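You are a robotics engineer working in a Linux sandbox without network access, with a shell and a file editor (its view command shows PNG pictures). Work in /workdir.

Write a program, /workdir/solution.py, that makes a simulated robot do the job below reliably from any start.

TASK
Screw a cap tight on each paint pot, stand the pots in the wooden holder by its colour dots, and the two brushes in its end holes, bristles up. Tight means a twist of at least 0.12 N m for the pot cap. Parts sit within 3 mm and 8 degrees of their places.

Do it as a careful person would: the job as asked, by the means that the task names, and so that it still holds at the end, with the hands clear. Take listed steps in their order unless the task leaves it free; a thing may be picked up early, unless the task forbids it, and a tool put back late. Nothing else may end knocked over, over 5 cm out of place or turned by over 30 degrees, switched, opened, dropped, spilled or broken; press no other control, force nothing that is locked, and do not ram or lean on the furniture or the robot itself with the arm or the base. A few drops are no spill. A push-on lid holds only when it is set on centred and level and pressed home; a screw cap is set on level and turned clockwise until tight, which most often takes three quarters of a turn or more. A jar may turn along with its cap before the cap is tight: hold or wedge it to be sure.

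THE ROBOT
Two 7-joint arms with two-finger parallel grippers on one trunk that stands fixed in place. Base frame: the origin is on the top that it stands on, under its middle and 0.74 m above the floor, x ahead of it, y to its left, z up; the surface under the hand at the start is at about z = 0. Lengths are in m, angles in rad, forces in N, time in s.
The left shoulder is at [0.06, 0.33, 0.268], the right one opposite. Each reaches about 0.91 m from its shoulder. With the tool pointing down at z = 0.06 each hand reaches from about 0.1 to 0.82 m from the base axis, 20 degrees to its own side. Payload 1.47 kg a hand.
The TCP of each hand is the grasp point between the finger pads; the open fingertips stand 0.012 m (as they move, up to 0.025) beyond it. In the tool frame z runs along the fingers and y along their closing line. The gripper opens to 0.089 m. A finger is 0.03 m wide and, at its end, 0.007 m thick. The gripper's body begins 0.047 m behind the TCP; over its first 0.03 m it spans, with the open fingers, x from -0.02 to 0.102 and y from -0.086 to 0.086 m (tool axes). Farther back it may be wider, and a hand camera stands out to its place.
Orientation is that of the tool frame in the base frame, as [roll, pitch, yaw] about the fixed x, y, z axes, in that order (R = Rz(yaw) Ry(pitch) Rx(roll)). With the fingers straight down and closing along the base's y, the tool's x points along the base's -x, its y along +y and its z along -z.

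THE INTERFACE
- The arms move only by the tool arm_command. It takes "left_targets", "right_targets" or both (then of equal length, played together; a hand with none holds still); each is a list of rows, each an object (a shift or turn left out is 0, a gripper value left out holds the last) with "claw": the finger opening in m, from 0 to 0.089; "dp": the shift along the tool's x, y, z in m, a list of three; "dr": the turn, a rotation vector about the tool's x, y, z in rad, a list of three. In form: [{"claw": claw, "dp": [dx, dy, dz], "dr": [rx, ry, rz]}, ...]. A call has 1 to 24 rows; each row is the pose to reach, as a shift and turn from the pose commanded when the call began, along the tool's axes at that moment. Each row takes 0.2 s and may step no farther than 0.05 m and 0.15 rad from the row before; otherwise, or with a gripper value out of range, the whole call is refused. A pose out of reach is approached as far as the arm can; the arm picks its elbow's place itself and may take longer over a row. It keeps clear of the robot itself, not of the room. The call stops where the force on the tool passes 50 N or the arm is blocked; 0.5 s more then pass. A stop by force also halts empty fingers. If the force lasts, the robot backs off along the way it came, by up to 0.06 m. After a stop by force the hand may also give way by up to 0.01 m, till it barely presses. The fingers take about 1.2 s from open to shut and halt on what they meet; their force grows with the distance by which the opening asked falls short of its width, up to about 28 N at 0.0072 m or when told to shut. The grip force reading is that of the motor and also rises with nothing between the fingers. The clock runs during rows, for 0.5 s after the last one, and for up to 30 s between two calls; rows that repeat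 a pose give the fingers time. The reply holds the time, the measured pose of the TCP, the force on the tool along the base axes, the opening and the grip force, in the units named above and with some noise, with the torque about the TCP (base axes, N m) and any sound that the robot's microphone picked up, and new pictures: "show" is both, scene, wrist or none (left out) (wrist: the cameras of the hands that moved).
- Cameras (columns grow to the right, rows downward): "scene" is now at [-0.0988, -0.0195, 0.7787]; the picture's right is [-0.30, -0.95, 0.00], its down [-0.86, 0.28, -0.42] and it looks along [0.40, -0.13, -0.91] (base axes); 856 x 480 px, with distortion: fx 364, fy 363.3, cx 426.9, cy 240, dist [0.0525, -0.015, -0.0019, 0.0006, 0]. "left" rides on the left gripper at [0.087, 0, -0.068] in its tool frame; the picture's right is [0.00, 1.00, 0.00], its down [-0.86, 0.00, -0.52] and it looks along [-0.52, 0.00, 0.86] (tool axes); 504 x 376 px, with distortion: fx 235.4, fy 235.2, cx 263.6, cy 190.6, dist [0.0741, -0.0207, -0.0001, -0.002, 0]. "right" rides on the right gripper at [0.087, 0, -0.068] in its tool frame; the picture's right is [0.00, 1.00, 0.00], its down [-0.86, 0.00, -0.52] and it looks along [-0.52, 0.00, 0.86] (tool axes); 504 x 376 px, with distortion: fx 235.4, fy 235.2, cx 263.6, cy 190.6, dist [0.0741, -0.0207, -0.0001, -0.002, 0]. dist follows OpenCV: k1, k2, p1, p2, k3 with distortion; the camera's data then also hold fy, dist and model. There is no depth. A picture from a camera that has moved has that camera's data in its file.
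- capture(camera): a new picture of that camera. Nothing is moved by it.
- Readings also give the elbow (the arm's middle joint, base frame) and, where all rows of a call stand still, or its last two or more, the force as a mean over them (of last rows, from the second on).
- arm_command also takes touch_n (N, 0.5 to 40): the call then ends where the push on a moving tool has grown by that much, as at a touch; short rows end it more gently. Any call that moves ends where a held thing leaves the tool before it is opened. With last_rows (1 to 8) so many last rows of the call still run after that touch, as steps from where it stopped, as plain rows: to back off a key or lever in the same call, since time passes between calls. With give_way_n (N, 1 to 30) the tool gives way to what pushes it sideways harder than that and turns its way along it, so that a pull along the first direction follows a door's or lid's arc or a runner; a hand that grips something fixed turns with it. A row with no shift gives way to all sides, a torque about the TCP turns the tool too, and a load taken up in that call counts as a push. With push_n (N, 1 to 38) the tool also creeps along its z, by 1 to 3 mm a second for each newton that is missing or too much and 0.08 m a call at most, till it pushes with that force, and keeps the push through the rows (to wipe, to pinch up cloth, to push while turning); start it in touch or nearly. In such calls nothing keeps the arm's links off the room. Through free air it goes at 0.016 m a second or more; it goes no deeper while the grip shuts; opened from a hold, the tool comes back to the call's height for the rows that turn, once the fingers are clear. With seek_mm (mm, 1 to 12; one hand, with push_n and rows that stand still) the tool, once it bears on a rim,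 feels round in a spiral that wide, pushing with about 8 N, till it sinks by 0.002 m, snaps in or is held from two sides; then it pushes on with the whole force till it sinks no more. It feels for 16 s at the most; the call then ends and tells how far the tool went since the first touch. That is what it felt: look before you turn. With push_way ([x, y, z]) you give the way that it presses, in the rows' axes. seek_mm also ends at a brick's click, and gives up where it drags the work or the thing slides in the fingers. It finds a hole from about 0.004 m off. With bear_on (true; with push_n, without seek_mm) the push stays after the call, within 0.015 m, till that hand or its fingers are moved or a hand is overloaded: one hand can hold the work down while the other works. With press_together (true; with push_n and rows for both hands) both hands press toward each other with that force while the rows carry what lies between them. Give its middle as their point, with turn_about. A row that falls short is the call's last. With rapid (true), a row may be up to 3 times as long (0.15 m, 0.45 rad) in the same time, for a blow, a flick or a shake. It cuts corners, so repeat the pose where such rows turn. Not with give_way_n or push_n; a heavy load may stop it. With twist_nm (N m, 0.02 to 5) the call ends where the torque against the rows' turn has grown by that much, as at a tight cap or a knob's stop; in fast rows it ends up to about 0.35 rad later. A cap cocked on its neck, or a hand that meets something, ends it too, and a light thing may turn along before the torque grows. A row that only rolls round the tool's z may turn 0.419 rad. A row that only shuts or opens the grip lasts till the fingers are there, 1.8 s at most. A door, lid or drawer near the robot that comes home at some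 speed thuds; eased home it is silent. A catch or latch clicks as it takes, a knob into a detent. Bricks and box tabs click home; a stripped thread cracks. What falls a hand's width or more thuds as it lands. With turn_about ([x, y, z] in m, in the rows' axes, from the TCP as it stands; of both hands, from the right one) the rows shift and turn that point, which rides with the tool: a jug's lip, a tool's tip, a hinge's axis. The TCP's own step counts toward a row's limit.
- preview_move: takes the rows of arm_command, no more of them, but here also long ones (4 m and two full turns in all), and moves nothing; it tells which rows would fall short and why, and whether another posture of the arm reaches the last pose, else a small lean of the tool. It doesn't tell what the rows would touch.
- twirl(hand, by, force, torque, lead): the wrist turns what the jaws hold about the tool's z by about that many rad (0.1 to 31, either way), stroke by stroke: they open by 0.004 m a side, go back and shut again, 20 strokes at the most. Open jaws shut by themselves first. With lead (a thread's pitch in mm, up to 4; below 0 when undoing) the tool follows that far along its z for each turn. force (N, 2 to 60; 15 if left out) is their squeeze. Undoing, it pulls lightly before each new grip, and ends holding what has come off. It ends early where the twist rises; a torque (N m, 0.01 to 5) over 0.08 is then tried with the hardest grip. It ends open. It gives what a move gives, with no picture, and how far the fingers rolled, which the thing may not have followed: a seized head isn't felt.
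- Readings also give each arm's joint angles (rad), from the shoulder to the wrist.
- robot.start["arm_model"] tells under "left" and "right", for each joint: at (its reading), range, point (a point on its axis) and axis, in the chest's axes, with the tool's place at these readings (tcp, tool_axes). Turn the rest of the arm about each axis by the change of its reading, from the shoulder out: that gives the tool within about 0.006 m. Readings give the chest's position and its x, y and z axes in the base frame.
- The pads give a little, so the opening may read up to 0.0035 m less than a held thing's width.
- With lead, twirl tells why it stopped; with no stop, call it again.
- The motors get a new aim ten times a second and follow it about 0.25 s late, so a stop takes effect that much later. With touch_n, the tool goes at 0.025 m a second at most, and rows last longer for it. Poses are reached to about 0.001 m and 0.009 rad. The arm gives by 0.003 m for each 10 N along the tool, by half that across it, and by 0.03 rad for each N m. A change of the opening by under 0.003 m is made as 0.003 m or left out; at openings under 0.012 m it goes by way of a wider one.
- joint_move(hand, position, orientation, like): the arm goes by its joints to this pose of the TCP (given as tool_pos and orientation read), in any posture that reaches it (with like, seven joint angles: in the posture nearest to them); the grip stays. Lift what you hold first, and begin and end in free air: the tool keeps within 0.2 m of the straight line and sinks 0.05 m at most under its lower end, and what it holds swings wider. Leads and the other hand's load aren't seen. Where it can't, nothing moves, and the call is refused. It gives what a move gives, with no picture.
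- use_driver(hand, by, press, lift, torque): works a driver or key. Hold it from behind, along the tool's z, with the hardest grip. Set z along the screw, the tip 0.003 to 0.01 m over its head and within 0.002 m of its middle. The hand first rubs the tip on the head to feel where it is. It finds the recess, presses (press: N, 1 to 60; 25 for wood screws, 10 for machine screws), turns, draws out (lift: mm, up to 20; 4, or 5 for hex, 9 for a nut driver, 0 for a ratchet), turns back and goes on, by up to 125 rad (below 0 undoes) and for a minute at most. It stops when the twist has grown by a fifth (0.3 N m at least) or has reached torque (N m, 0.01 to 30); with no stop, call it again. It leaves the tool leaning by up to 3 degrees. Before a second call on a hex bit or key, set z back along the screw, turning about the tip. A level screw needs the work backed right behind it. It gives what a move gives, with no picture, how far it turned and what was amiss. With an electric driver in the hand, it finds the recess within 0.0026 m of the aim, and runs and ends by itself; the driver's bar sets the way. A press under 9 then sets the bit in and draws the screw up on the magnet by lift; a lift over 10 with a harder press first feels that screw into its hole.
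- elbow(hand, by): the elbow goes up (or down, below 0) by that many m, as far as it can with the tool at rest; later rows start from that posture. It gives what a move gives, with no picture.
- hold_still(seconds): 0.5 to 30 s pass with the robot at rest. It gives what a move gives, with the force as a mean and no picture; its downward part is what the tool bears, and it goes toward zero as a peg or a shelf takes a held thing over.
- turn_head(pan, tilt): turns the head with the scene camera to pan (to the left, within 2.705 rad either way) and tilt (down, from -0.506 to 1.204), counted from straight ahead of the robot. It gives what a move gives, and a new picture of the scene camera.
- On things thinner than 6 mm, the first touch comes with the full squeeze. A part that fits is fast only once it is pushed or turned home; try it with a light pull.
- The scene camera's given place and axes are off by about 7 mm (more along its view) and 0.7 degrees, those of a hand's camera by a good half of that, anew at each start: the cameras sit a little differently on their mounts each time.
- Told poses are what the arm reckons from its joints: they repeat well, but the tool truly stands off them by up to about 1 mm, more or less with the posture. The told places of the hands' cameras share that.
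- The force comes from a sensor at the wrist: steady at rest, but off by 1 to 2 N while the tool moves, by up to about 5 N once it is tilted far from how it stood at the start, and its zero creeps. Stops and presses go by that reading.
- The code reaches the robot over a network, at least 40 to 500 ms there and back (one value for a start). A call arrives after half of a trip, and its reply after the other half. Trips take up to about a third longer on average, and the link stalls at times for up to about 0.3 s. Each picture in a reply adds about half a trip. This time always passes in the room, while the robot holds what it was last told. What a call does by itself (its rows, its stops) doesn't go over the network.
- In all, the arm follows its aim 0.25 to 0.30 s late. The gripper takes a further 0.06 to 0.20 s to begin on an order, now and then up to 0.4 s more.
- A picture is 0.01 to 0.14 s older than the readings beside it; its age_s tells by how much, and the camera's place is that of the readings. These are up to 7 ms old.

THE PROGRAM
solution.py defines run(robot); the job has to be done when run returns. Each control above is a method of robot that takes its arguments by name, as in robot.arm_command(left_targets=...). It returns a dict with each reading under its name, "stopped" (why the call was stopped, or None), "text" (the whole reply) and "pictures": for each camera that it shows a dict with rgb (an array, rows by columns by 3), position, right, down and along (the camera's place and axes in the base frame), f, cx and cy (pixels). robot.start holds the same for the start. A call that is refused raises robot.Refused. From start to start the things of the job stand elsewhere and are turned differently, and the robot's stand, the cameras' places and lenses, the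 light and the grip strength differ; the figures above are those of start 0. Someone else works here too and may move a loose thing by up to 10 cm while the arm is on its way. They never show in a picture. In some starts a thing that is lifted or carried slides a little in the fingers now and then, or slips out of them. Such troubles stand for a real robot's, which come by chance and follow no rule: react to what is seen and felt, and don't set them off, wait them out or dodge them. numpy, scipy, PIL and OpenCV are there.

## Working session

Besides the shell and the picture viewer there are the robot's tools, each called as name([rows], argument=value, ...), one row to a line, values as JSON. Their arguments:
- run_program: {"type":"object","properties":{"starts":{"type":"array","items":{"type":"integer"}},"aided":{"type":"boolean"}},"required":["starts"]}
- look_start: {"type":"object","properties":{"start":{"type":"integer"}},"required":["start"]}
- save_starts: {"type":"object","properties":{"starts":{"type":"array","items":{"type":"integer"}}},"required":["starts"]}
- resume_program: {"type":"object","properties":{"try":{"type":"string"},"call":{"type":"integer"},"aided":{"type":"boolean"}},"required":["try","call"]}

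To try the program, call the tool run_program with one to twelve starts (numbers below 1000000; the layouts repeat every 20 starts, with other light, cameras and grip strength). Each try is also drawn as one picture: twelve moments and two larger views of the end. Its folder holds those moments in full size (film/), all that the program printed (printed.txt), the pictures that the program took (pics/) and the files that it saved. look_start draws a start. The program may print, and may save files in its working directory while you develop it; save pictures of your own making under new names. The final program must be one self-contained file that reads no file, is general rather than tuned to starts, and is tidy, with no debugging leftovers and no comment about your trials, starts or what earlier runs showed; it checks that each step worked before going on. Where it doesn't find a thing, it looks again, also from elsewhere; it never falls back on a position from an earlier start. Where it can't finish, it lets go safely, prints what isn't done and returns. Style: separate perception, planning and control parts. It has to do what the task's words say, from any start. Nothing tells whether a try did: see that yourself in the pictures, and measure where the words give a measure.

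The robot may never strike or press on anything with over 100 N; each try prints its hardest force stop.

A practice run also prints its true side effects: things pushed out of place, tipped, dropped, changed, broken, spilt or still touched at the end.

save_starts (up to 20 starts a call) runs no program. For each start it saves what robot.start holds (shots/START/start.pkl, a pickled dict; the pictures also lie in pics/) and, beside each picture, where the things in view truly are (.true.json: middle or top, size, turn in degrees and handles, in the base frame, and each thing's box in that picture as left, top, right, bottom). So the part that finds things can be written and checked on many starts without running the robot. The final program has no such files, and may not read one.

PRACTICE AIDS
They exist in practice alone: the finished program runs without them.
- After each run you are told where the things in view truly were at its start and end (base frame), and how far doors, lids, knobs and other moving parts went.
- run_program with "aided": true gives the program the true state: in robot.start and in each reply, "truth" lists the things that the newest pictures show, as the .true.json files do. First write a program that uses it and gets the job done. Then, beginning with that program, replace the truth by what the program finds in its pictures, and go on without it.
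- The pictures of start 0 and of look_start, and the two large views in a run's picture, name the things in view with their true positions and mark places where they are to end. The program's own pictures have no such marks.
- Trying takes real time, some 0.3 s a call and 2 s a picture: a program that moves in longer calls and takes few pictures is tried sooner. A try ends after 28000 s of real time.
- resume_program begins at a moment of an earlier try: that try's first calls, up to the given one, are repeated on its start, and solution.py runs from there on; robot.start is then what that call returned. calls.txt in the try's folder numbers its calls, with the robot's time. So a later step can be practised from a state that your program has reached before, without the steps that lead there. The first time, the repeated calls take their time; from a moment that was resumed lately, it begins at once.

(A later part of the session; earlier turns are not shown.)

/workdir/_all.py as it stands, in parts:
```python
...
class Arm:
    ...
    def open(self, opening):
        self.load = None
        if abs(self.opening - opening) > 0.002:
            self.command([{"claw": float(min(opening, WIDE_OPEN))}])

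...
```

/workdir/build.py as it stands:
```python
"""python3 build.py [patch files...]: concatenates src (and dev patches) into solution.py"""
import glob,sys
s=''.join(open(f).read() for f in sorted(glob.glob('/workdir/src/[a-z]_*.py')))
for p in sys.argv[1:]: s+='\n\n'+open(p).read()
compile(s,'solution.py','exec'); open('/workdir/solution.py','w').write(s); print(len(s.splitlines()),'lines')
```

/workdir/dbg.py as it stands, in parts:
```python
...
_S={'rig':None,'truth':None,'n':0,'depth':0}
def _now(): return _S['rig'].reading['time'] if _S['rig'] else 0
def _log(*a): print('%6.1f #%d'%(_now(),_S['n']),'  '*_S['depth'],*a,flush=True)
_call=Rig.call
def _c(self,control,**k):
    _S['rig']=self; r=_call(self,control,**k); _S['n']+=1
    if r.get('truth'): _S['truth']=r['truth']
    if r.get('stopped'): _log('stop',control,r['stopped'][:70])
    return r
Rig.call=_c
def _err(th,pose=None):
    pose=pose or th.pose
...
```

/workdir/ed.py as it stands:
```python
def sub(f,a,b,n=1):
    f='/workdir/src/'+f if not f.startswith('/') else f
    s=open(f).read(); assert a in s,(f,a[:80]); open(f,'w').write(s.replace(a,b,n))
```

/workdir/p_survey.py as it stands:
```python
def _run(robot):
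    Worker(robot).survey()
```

run_program(starts=[0,7,8,12], aided=true)

```text
start 0: the program ran to its end; ended at 40 s after 27 calls; force stops 0; side effects: none; picture: runs/011_start0/film.png
truly, at the start (base frame, m): paint pot middle [0.409, -0.159, 0.031], turned -90.0 degrees; paint pot middle [0.406, 0.054, 0.031], turned 86.0 degrees; paint pot middle [0.395, -0.312, 0.031], turned 163.0 degrees; paint pot middle [0.409, -0.091, 0.031], turned -80.0 degrees; paint pot middle [0.409, -0.228, 0.031], turned -103.0 degrees; paint pot middle [0.389, -0.009, 0.031], turned -54.0 degrees; chubby brush middle [0.308, 0.11, 0.025], turned -90.0 degrees; chubby brush middle [0.308, -0.36, 0.025], turned -90.0 degrees; pot cap middle [0.1, 0.038, 0.007], turned -102.0 degrees; pot cap middle [0.214, -0.023, 0.016], turned 130.0 degrees; pot cap middle [0.156, -0.115, 0.016], turned -64.0 degrees; pot cap middle [0.159, -0.193, 0.016], turned 94.0 degrees; pot cap middle [0.239, -0.24, 0.016], turned 5.0 degrees; pot cap middle [0.179, -0.282, 0.016], turned 6.0 degrees; paints leaflet middle [0.571, -0.125, 0.142], turned -90.0 degrees; paint holder middle [0.307, -0.125, 0.021], turned -90.0 degrees
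truly, at the end (base frame, m): paint pot middle [0.409, -0.159, 0.031], turned -90.0 degrees; paint pot middle [0.406, 0.054, 0.031], turned 86.0 degrees; paint pot middle [0.395, -0.312, 0.031], turned 163.0 degrees; paint pot middle [0.409, -0.091, 0.031], turned -80.0 degrees; paint pot middle [0.409, -0.228, 0.031], turned -103.0 degrees; paint pot middle [0.389, -0.009, 0.031], turned -54.0 degrees; chubby brush middle [0.308, 0.11, 0.025], turned -90.0 degrees; chubby brush middle [0.308, -0.36, 0.025], turned -90.0 degrees; pot cap middle [0.1, 0.038, 0.007], turned -102.0 degrees; pot cap middle [0.214, -0.023, 0.016], turned 130.0 degrees; pot cap middle [0.156, -0.115, 0.016], turned -64.0 degrees; pot cap middle [0.159, -0.193, 0.016], turned 94.0 degrees; pot cap middle [0.239, -0.24, 0.016], turned 5.0 degrees; pot cap middle [0.179, -0.282, 0.016], turned 6.0 degrees; paint holder middle [0.307, -0.125, 0.021], turned -90.0 degrees; paints project board middle [0.412, -0.125, 0.013], turned -90.0 degrees
   0.0 #0  survey 
   0.0 #0    travel l [340.1 390.  250. ] az0 tilt0 c0.00 o88 q[-0.2 -0.7  0.   2.6  0.   1.3 -0.2]
   3.3 #1    travel r [ 340.1 -390.   250. ] az0 tilt0 c0.00 o88 q[-0.2 -0.7  0.   2.6 -0.   1.3 -0.2]
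   7.4 #3    travel l [309.4 -73.1 210. ] az56 tilt0 c0.14 o88 q[1.  0.  0.  2.1 0.  1.1 2. ]
  11.9 #5    travel l [309.4 -73.1 150. ] az-18 tilt0 c0.06 o88 q[1.  0.1 0.  2.1 0.  0.9 0.7]
  15.3 #8    travel l [309.4 -73.1 210. ] az-98 tilt0 c0.06 o88 q[ 1.   0.   0.   2.1  0.   1.1 -0.7]
  18.8 #11    travel l [309.4 -73.1 150. ] az-173 tilt0 c0.06 o88 q[ 1.   0.1  0.   2.1  0.   0.9 -2. ]
  22.1 #14    travel l [340.1 390.  250. ] az0 tilt0 c0.00 o88 q[-0.2 -0.7  0.   2.6  0.   1.3 -0.2]
  26.0 #16    travel r [ 309.4 -173.1  210. ] az-82 tilt0 c0.10 o88 q[ 0.6 -0.6  0.   2.6 -0.   1.1  2. ]
  29.3 #18    travel r [ 309.4 -173.1  150. ] az-8 tilt0 c0.11 o88 q[ 0.6 -0.5  0.   2.8 -0.   0.9  0.7]
  32.6 #21    travel r [ 309.4 -173.1  210. ] az72 tilt0 c0.06 o88 q[ 0.6 -0.6  0.   2.6 -0.   1.1 -0.7]
  36.1 #24    travel r [ 309.4 -173.1  150. ] az147 tilt0 c0.11 o88 q[ 0.6 -0.5  0.   2.8 -0.   0.9 -2. ]
  39.4 #27    _calibrate: mounts [ 1.5 -3.6 -0.2 -0.2  1.8  2.9] [-4.6 -1.  -2.8 -0.3  0.3 -0.1] [  3.4  -1.1 -10.8   4.4   1.6 -13.6] mat [ 412.7 -125.     9. ] 0.065
  39.4 #27    take_stock: holder [ 306.8 -125.    33. ] -0.2 ['yellow', 'orange', 'red', 'pink', 'blue', 'brown']
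         yellow pot0 [ 409.8 -159.6   31. ] t0 err [ 0.8 -0.6 -0. ] tilt 0
         orange pot0 [406.4  53.5  31. ] t0 err [ 0.4 -0.5 -0. ] tilt 0
         red pot0 [ 394.6 -312.7   31. ] t0 err [-0.4 -0.7 -0. ] tilt 0
         pink pot0 [409.5 -91.2  31. ] t0 err [ 0.5 -0.2 -0. ] tilt 0
         blue pot0 [ 410.2 -228.6   31. ] t0 err [ 1.2 -0.6 -0. ] tilt 0
         brown pot0 [389.5  -9.6  31. ] t0 err [ 0.5 -0.6 -0. ] tilt 0
         brush [ 306.3 -360.3   24.9] t90 err [-1.7 -0.3 -0.1] tilt 90
         brush [244.3 110.2  23.7] t90 err [-63.7   0.2  -1.3] tilt 90
         cap [ 178.1 -281.2   15.5] t0 err [-0.9  0.8 -0.5] tilt 0
         cap [100.6  36.5   6.5] t0 err [ 0.6 -1.5 -0.5] tilt 0
         cap [ 158.4 -192.2   15.5] t0 err [-0.6  0.8 -0.5] tilt 0
         cap [ 238.2 -239.5   15.5] t0 err [-0.8  0.5 -0.5] tilt 0
         cap [ 156.5 -115.5   15.5] t0 err [ 0.5 -0.5 -0.5] tilt 0
         cap [215.3 -23.7  15.3] t45 err [ 1.3 -0.7 -0.7] tilt 0
  39.4 #27  cpu 26.1

start 7: the program ran to its end; ended at 39 s after 27 calls; force stops 0; side effects: none; picture: runs/011_start7/film.png
truly, at the start (base frame, m): paint pot middle [0.409, -0.159, 0.031], turned -90.0 degrees; paint pot middle [0.381, 0.049, 0.031], turned 127.0 degrees; paint pot middle [0.409, -0.296, 0.031], turned -97.0 degrees; paint pot middle [0.409, -0.091, 0.031], turned -80.0 degrees; paint pot middle [0.409, -0.227, 0.031], turned -103.0 degrees; paint pot middle [0.409, -0.022, 0.031], turned -74.0 degrees; chubby brush middle [0.308, 0.11, 0.025], turned -90.0 degrees; chubby brush middle [0.308, -0.36, 0.025], turned -90.0 degrees; pot cap middle [0.15, 0.031, 0.016], turned -51.0 degrees; pot cap middle [0.181, -0.04, 0.016], turned -166.0 degrees; pot cap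 middle [0.239, -0.094, 0.016], turned 160.0 degrees; pot cap middle [0.138, -0.211, 0.012], turned 173.0 degrees; pot cap middle [0.201, -0.232, 0.016], turned 134.0 degrees; pot cap middle [0.137, -0.27, 0.012], turned 4.0 degrees; paints leaflet middle [0.571, -0.125, 0.142], turned -90.0 degrees; paint holder middle [0.307, -0.125, 0.021], turned -90.0 degrees
truly, at the end (base frame, m): paint pot middle [0.409, -0.159, 0.031], turned -90.0 degrees; paint pot middle [0.381, 0.049, 0.031], turned 127.0 degrees; paint pot middle [0.409, -0.296, 0.031], turned -97.0 degrees; paint pot middle [0.409, -0.091, 0.031], turned -80.0 degrees; paint pot middle [0.409, -0.227, 0.031], turned -103.0 degrees; paint pot middle [0.409, -0.022, 0.031], turned -74.0 degrees; chubby brush middle [0.308, 0.11, 0.025], turned -90.0 degrees; chubby brush middle [0.308, -0.36, 0.025], turned -90.0 degrees; pot cap middle [0.15, 0.031, 0.016], turned -51.0 degrees; pot cap middle [0.181, -0.04, 0.016], turned -166.0 degrees; pot cap middle [0.239, -0.094, 0.016], turned 160.0 degrees; pot cap middle [0.138, -0.211, 0.012], turned 173.0 degrees; pot cap middle [0.201, -0.232, 0.016], turned 134.0 degrees; pot cap middle [0.137, -0.27, 0.012], turned 4.0 degrees; paint holder middle [0.307, -0.125, 0.021], turned -90.0 degrees; paints project board middle [0.412, -0.125, 0.013], turned -90.0 degrees
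   0.0 #0  survey 
   0.0 #0    travel l [340.  390.1 250. ] az0 tilt0 c0.00 o88 q[-0.2 -0.7  0.   2.6 -0.   1.3 -0.2]
   3.3 #1    travel r [ 340.2 -389.9  250. ] az0 tilt0 c0.00 o88 q[-0.2 -0.7  0.   2.6  0.   1.2 -0.2]
   6.6 #3    travel l [302.6 -72.4 210. ] az56 tilt0 c0.14 o88 q[ 1.   0.   0.   2.1 -0.   1.1  2. ]
  11.1 #5    travel l [302.6 -72.4 150. ] az-19 tilt0 c0.06 o88 q[ 1.   0.1  0.   2.2 -0.   0.9  0.7]
  14.5 #8    travel l [302.6 -72.4 210. ] az-99 tilt0 c0.06 o88 q[ 1.   0.   0.   2.1 -0.   1.1 -0.7]
  17.9 #11    travel l [302.6 -72.4 150. ] az-174 tilt0 c0.06 o88 q[ 1.   0.1  0.   2.2 -0.   0.9 -2. ]
  21.3 #14    travel l [340.  390.1 250. ] az0 tilt0 c0.00 o88 q[-0.2 -0.7  0.   2.6 -0.   1.3 -0.2]
  25.2 #16    travel r [ 302.6 -172.4  210. ] az-82 tilt0 c0.10 o88 q[ 0.6 -0.6  0.   2.6  0.   1.1  2. ]
  28.5 #18    travel r [ 302.6 -172.4  150. ] az-7 tilt0 c0.13 o88 q[ 0.6 -0.5  0.   2.8  0.   0.9  0.7]
  31.8 #21    travel r [ 302.6 -172.4  210. ] az73 tilt0 c0.06 o88 q[ 0.6 -0.6  0.   2.6  0.   1.1 -0.7]
  35.2 #24    travel r [ 302.6 -172.4  150. ] az148 tilt0 c0.13 o88 q[ 0.6 -0.5  0.   2.8  0.   0.9 -2. ]
  38.5 #27    _calibrate: mounts [ 0.5 -3.4  4.   4.1  1.3  3.7] [ 4.  -1.6 -0.9  4.8 -4.4 -1.3] [ 2.6 -6.2  8.5  2.8 -1.1  7.4] mat [ 412.8 -125.1    9. ] 0.063
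  38.5 #27    take_stock: holder [ 307.1 -125.1   33. ] 0.1 ['yellow', 'orange', 'red', 'pink', 'blue', 'brown']
         yellow pot0 [ 409.5 -159.2   31. ] t0 err [ 0.5 -0.2 -0. ] tilt 0
         orange pot0 [380.5  49.8  31. ] t0 err [-0.5  0.8 -0. ] tilt 0
         red pot0 [ 410.  -296.8   31. ] t0 err [ 1.  -0.8 -0. ] tilt 0
         pink pot0 [409.3 -90.7  30.9] t0 err [ 0.3  0.3 -0.1] tilt 0
         blue pot0 [ 409.7 -227.9   31. ] t0 err [ 0.7 -0.9 -0. ] tilt 0
         brown pot0 [408.9 -21.8  31. ] t0 err [-0.1  0.2 -0. ] tilt 0
         brush [307.3 110.4  24.6] t90 err [-0.7  0.4 -0.4] tilt 90
         brush [ 307.8 -360.3   25.3] t90 err [-0.2 -0.3  0.3] tilt 90
         cap [ 137.2 -270.1   12.2] t20 err [ 0.2 -0.1  0.2] tilt 21
         cap [ 137.8 -211.6   12.3] t21 err [-0.2 -0.6  0.3] tilt 21
         cap [238.9 -94.   15.5] t0 err [-0.1 -0.  -0.5] tilt 0
         cap [ 201.2 -232.3   15.5] t0 err [ 0.2 -0.3 -0.5] tilt 0
         cap [181.  -40.1  15.5] t0 err [-0.  -0.1 -0.5] tilt 0
         cap [149.9  30.8  15.5] t0 err [-0.1 -0.2 -0.5] tilt 0
  38.5 #27  cpu 24.8

start 8: the program ran to its end; ended at 37 s after 27 calls; force stops 0; side effects: none; picture: runs/011_start8/film.png
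truly, at the start (base frame, m): paint pot middle [0.379, -0.021, 0.031], turned 85.0 degrees; paint pot middle [0.417, 0.238, 0.031], turned 141.0 degrees; paint pot middle [0.435, -0.195, 0.031], turned -32.0 degrees; paint pot middle [0.435, 0.06, 0.031], turned 125.0 degrees; paint pot middle [0.409, -0.078, 0.031], turned -103.0 degrees; paint pot middle [0.44, 0.133, 0.031], turned 167.0 degrees; chubby brush middle [0.308, 0.26, 0.025], turned -90.0 degrees; chubby brush middle [0.308, -0.21, 0.025], turned -90.0 degrees; pot cap middle [0.182, 0.207, 0.016], turned -169.0 degrees; pot cap middle [0.142, 0.128, 0.014], turned -100.0 degrees; pot cap middle [0.239, 0.08, 0.016], turned -95.0 degrees; pot cap middle [0.238, -0.017, 0.016], turned -98.0 degrees; pot cap middle [0.221, -0.129, 0.016], turned -96.0 degrees; pot cap middle [0.149, -0.158, 0.016], turned -145.0 degrees; paints leaflet middle [0.571, 0.025, 0.142], turned -90.0 degrees; paint holder middle [0.307, 0.025, 0.021], turned -90.0 degrees
truly, at the end (base frame, m): paint pot middle [0.379, -0.021, 0.031], turned 85.0 degrees; paint pot middle [0.417, 0.238, 0.031], turned 141.0 degrees; paint pot middle [0.435, -0.195, 0.031], turned -32.0 degrees; paint pot middle [0.435, 0.06, 0.031], turned 125.0 degrees; paint pot middle [0.409, -0.078, 0.031], turned -103.0 degrees; paint pot middle [0.44, 0.133, 0.031], turned 167.0 degrees; chubby brush middle [0.308, 0.26, 0.025], turned -90.0 degrees; chubby brush middle [0.308, -0.21, 0.025], turned -90.0 degrees; pot cap middle [0.182, 0.207, 0.016], turned -169.0 degrees; pot cap middle [0.142, 0.128, 0.014], turned -100.0 degrees; pot cap middle [0.239, 0.08, 0.016], turned -95.0 degrees; pot cap middle [0.238, -0.017, 0.016], turned -98.0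 degrees; pot cap middle [0.221, -0.129, 0.016], turned -96.0 degrees; pot cap middle [0.149, -0.158, 0.016], turned -145.0 degrees; paint holder middle [0.307, 0.025, 0.021], turned -90.0 degrees; paints project board middle [0.412, 0.025, 0.013], turned -90.0 degrees
   0.0 #0  survey 
   0.0 #0    travel l [339.9 390.2 250. ] az0 tilt0 c0.00 o88 q[-0.2 -0.7  0.   2.6 -0.   1.3 -0.2]
   3.7 #1    travel r [ 339.9 -389.8  250. ] az0 tilt0 c0.00 o88 q[-0.2 -0.7  0.   2.6  0.   1.3 -0.2]
   7.0 #3    travel l [310.3  86.8 210. ] az70 tilt0 c0.11 o88 q[ 0.8 -0.4  0.   2.5  0.   1.1  2. ]
  11.3 #5    travel l [310.3  86.8 150. ] az-4 tilt0 c0.05 o88 q[ 0.8 -0.3  0.   2.6  0.   0.9  0.7]
  14.4 #8    travel l [310.3  86.8 210. ] az-84 tilt0 c0.05 o88 q[ 0.8 -0.4  0.   2.5  0.   1.1 -0.7]
  17.6 #11    travel l [310.3  86.8 150. ] az-159 tilt0 c0.05 o88 q[ 0.8 -0.3  0.   2.6  0.   0.9 -2. ]
  20.7 #14    travel l [339.9 390.2 250. ] az0 tilt0 c0.00 o88 q[-0.2 -0.7  0.   2.6 -0.   1.3 -0.2]
  24.3 #16    travel r [310.3 -13.2 210. ] az-63 tilt0 c0.13 o88 q[ 0.9 -0.2  0.   2.3  0.   1.   2. ]
  27.6 #18    travel r [310.3 -13.2 150. ] az12 tilt0 c0.05 o88 q[ 0.9 -0.1  0.   2.4  0.   0.8  0.7]
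  30.7 #21    travel r [310.3 -13.2 210. ] az92 tilt0 c0.05 o88 q[ 0.9 -0.2  0.   2.3  0.   1.  -0.7]
  33.9 #24    travel r [310.3 -13.2 150. ] az166 tilt0 c0.05 o88 q[ 0.9 -0.1  0.   2.4  0.   0.8 -2. ]
  37.0 #27    _calibrate: mounts [ 0.8 -0.2 -0.3  2.9 -3.1  0.3] [1.2 3.9 0.1 0.7 4.4 0.5] [  2.1   7.7   5.9  -4.1 -10.5  -4.5] mat [411.5  24.8   9. ] 0.063
  37.0 #27    take_stock: holder [305.9  25.   33. ] -0.3 ['yellow', 'orange', 'red', 'pink', 'blue', 'brown']
         yellow pot0 [380.3 -21.4  31. ] t0 err [ 1.3 -0.4 -0. ] tilt 0
         orange pot0 [416.8 238.1  31. ] t0 err [-0.2  0.1 -0. ] tilt 0
         red pot0 [ 433.6 -195.7   31. ] t0 err [-1.4 -0.7 -0. ] tilt 0
         pink pot0 [436.1  60.   31. ] t0 err [ 1.1 -0.  -0. ] tilt 0
         blue pot0 [411.1 -78.2  30.9] t0 err [ 2.1 -0.2 -0.1] tilt 0
         brown pot0 [440.5 133.1  31. ] t0 err [ 0.5  0.1 -0. ] tilt 0
         brush [307.4 260.5  24.3] t90 err [-0.6  0.5 -0.7] tilt 90
         brush [ 305.6 -210.    25.1] t90 err [-2.4  0.   0.1] tilt 90
         cap [ 219.2 -128.6   15.5] t0 err [-1.8  0.4 -0.5] tilt 0
         cap [181.8 205.8  15.5] t0 err [-0.2 -1.2 -0.5] tilt 0
         cap [239.5  79.1  15.5] t0 err [ 0.5 -0.9 -0.5] tilt 0
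         cap [ 150.9 -159.6   15.5] t0 err [ 1.9 -1.6 -0.5] tilt 0
         cap [236.6 -16.6  15.5] t0 err [-1.4  0.4 -0.5] tilt 0
         cap [142.8 126.4  12.7] t144 err [ 0.8 -1.6 -1.3] tilt 27
  37.0 #27  cpu 24.5

start 12: the program ran to its end; ended at 42 s after 27 calls; force stops 0; side effects: none; picture: runs/011_start12/film.png
truly, at the start (base frame, m): paint pot middle [0.482, -0.172, 0.031], turned 118.0 degrees; paint pot middle [0.443, 0.068, 0.031], turned 57.0 degrees; paint pot middle [0.427, -0.312, 0.031], turned -47.0 degrees; paint pot middle [0.491, -0.1, 0.031], turned -11.0 degrees; paint pot middle [0.459, -0.227, 0.031], turned -103.0 degrees; paint pot middle [0.459, -0.022, 0.031], turned -74.0 degrees; chubby brush middle [0.358, 0.11, 0.025], turned -90.0 degrees; chubby brush middle [0.358, -0.36, 0.025], turned -90.0 degrees; pot cap middle [0.14, 0.061, 0.007], turned 69.0 degrees; pot cap middle [0.24, -0.006, 0.016], turned -170.0 degrees; pot cap middle [0.235, -0.103, 0.016], turned -72.0 degrees; pot cap middle [0.22, -0.165, 0.016], turned -124.0 degrees; pot cap middle [0.188, -0.254, 0.012], turned 110.0 degrees; pot cap middle [0.254, -0.343, 0.016], turned 3.0 degrees; paint holder middle [0.357, -0.125, 0.021], turned -90.0 degrees; paints project board middle [0.462, -0.125, 0.013], turned -90.0 degrees
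truly, at the end (base frame, m): paint pot middle [0.482, -0.172, 0.031], turned 118.0 degrees; paint pot middle [0.443, 0.068, 0.031], turned 57.0 degrees; paint pot middle [0.427, -0.312, 0.031], turned -47.0 degrees; paint pot middle [0.491, -0.1, 0.031], turned -11.0 degrees; paint pot middle [0.459, -0.227, 0.031], turned -103.0 degrees; paint pot middle [0.459, -0.022, 0.031], turned -74.0 degrees; chubby brush middle [0.358, 0.11, 0.025], turned -90.0 degrees; chubby brush middle [0.358, -0.36, 0.025], turned -90.0 degrees; pot cap middle [0.14, 0.061, 0.007], turned 69.0 degrees; pot cap middle [0.24, -0.006, 0.016], turned -170.0 degrees; pot cap middle [0.235, -0.103, 0.016], turned -72.0 degrees; pot cap middle [0.22, -0.165, 0.016], turned -124.0 degrees; pot cap middle [0.188, -0.254, 0.012], turned 110.0 degrees; pot cap middle [0.254, -0.343, 0.016], turned 3.0 degrees; paint holder middle [0.357, -0.125, 0.021], turned -90.0 degrees; paints project board middle [0.462, -0.125, 0.013], turned -90.0 degrees
   0.0 #0  survey 
   0.0 #0    travel l [339.7 390.  250. ] az0 tilt0 c0.00 o88 q[-0.2 -0.7  0.   2.6  0.   1.2 -0.2]
   3.4 #1    travel r [ 339.9 -390.   250. ] az0 tilt0 c0.00 o88 q[-0.2 -0.7  0.   2.6  0.   1.2 -0.2]
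   6.8 #3    travel l [377.3 -60.7 210. ] az64 tilt0 c0.15 o88 q[ 0.9  0.1  0.   1.9 -0.   1.1  2. ]
  11.6 #5    travel l [377.3 -60.7 150. ] az-11 tilt0 c0.05 o88 q[ 0.9  0.2  0.   2.  -0.   0.9  0.7]
  15.3 #8    travel l [377.3 -60.7 210. ] az-91 tilt0 c0.05 o88 q[ 0.9  0.1  0.   1.9 -0.   1.1 -0.7]
  19.1 #11    travel l [377.3 -60.7 150. ] az-165 tilt0 c0.05 o88 q[ 0.9  0.2  0.   2.  -0.   0.9 -2. ]
  22.8 #14    travel l [339.7 390.  250. ] az0 tilt0 c0.00 o88 q[-0.2 -0.7  0.   2.6  0.   1.2 -0.2]
  27.1 #16    travel r [ 377.3 -160.7  210. ] az-87 tilt0 c0.11 o88 q[ 0.5 -0.4  0.   2.4  0.   1.   2. ]
  30.5 #18    travel r [ 377.3 -160.7  150. ] az-12 tilt0 c0.05 o88 q[ 0.5 -0.3  0.   2.6  0.   0.8  0.7]
  34.2 #21    travel r [ 377.3 -160.7  210. ] az68 tilt0 c0.06 o88 q[ 0.5 -0.4  0.   2.4  0.   1.  -0.7]
  38.0 #24    travel r [ 377.3 -160.7  150. ] az143 tilt0 c0.05 o88 q[ 0.5 -0.3  0.   2.6  0.   0.8 -2. ]
  41.7 #27    _calibrate: mounts [-2.7  1.1 -5.4  2.3 -0.7  1. ] [ 1.9  2.4  2.2  7.6 -3.8 -2.2] [  8.3   6.3   1.8   7.9 -10.3  -6.9] mat [ 463.  -124.8    9. ] 0.063
  41.7 #27    take_stock: holder [ 357.2 -124.5   33. ] -0.1 ['yellow', 'orange', 'red', 'pink', 'blue', 'brown']
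         yellow pot0 [ 482.1 -171.5   31. ] t0 err [ 0.1  0.5 -0. ] tilt 0
         orange pot0 [443.7  73.7  25. ] t7 err [ 0.7  5.7 -6. ] tilt 0
         red pot0 [ 427.  -312.1   31. ] t0 err [ 0.  -0.1 -0. ] tilt 0
         pink pot0 [491.  -99.5  31. ] t0 err [-0.   0.5 -0. ] tilt 0
         blue pot0 [ 459.2 -227.4   31. ] t0 err [ 0.2 -0.4 -0. ] tilt 0
         brown pot0 [459.3 -21.7  31. ] t0 err [ 0.3  0.3 -0. ] tilt 0
         brush [358.5 112.5  23.6] t89 err [ 0.5  2.5 -1.4] tilt 90
         brush [ 357.5 -360.6   24.4] t90 err [-0.5 -0.6 -0.6] tilt 90
         cap [140.1  62.1   6.5] t0 err [ 0.1  1.1 -0.5] tilt 0
         cap [ 187.3 -253.9   11.9] t21 err [-0.7  0.1 -0.1] tilt 21
         cap [ 254.1 -343.2   15.5] t0 err [ 0.1 -0.2 -0.5] tilt 0
         cap [ 219.9 -165.1   15.5] t0 err [-0.1 -0.1 -0.5] tilt 0
         cap [ 234.9 -102.6   15.5] t0 err [-0.1  0.4 -0.5] tilt 0
         cap [240.2  -5.2  15.5] t0 err [ 0.2  0.8 -0.5] tilt 0
  41.7 #27  cpu 25.2
```

```bash
cd /workdir && ls runs/011_start0/pics | head -30; cat mont.py | head -20; python3 mont.py view/a.png 4 0.9 $(ls runs/011_start0/pics/*_left.png runs/011_start0/pics/*_right.png | grep -v 000_)
```

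```text
000_left.json
000_left.png
000_right.json
000_right.png
000_scene.json
000_scene.png
004_scene.json
004_scene.png
006_left.json
006_left.png
010_left.json
010_left.png
013_left.json
013_left.png
017_left.json
017_left.png
022_right.json
022_right.png
025_right.json
025_right.png
029_right.json
029_right.png
032_right.json
032_right.png
import sys,cv2,numpy as np,os
def mont(files,out,cols=3,scale=1.0,crop=None):
    ims=[]
    for f in files:
        im=cv2.imread(f) if isinstance(f,str) else f
        if crop: im=im[crop[1]:crop[3],crop[0]:crop[2]]
        im=cv2.resize(im,None,fx=scale,fy=scale,interpolation=cv2.INTER_CUBIC if scale>1 else cv2.INTER_AREA)
        if isinstance(f,str): cv2.putText(im,os.path.basename(f)[:-4],(3,14),0,0.5,(0,255,255),1)
        ims.append(im)
    h=max(i.shape[0] for i in ims);w=max(i.shape[1] for i in ims)
    ims=[cv2.copyMakeBorder(i,0,h-i.shape[0],0,w-i.shape[1],0) for i in ims]
    while len(ims)%cols: ims.append(np.zeros_like(ims[0]))
    cv2.imwrite(out,np.vstack([np.hstack(ims[i:i+cols]) for i in range(0,len(ims),cols)]))
if __name__=='__main__':
    mont(sys.argv[4:],sys.argv[1],int(sys.argv[2]),float(sys.argv[3]))
```

View /workdir/view/a.png

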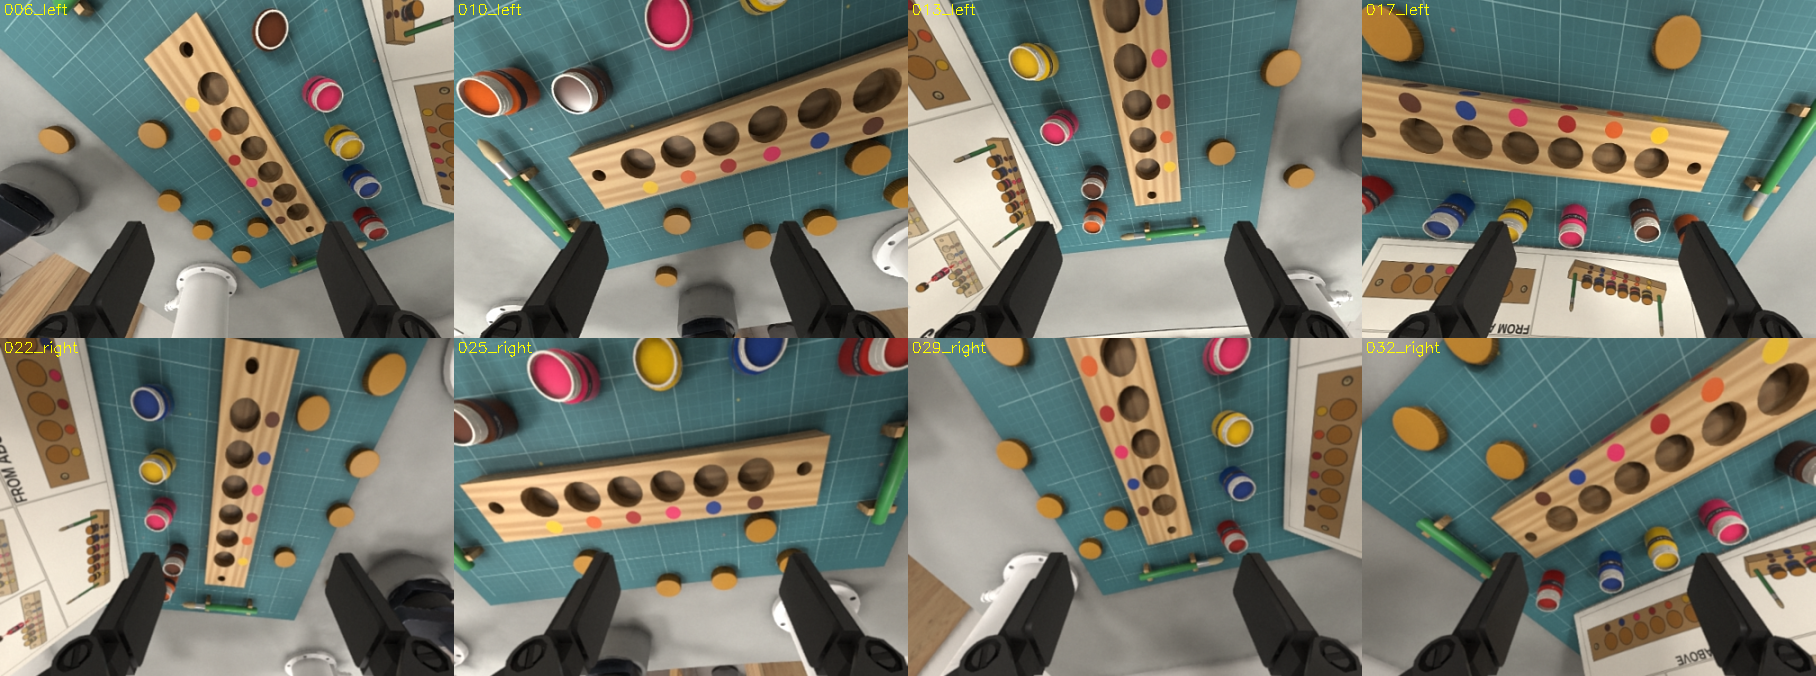

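```bash
cd /workdir && python3 - <<'E'
from ed import sub
sub('/workdir/dbg.py',"def _log(*a): print('%6.1f #%d'%(_now(),_S['n']),'  '*_S['depth'],*a,flush=True)",
"""_F=[]
def _log(*a):
    if not _F: _F.append(open('log.txt','w'))
    _print('%6.1f #%d'%(_now(),_S['n']),'  '*_S['depth'],*a,flush=True,file=_F[0])
import builtins as _b
_print=_b.print
def print(*a):
    _log('>>>',*a)
    if not str(a[0]).startswith(('cap the','tighten the','stand ')): _print('%.0f'%_now(),*a,flush=True)""")
E
python3 build.py dbg.py p_survey.py
```

```text
1841 lines
```

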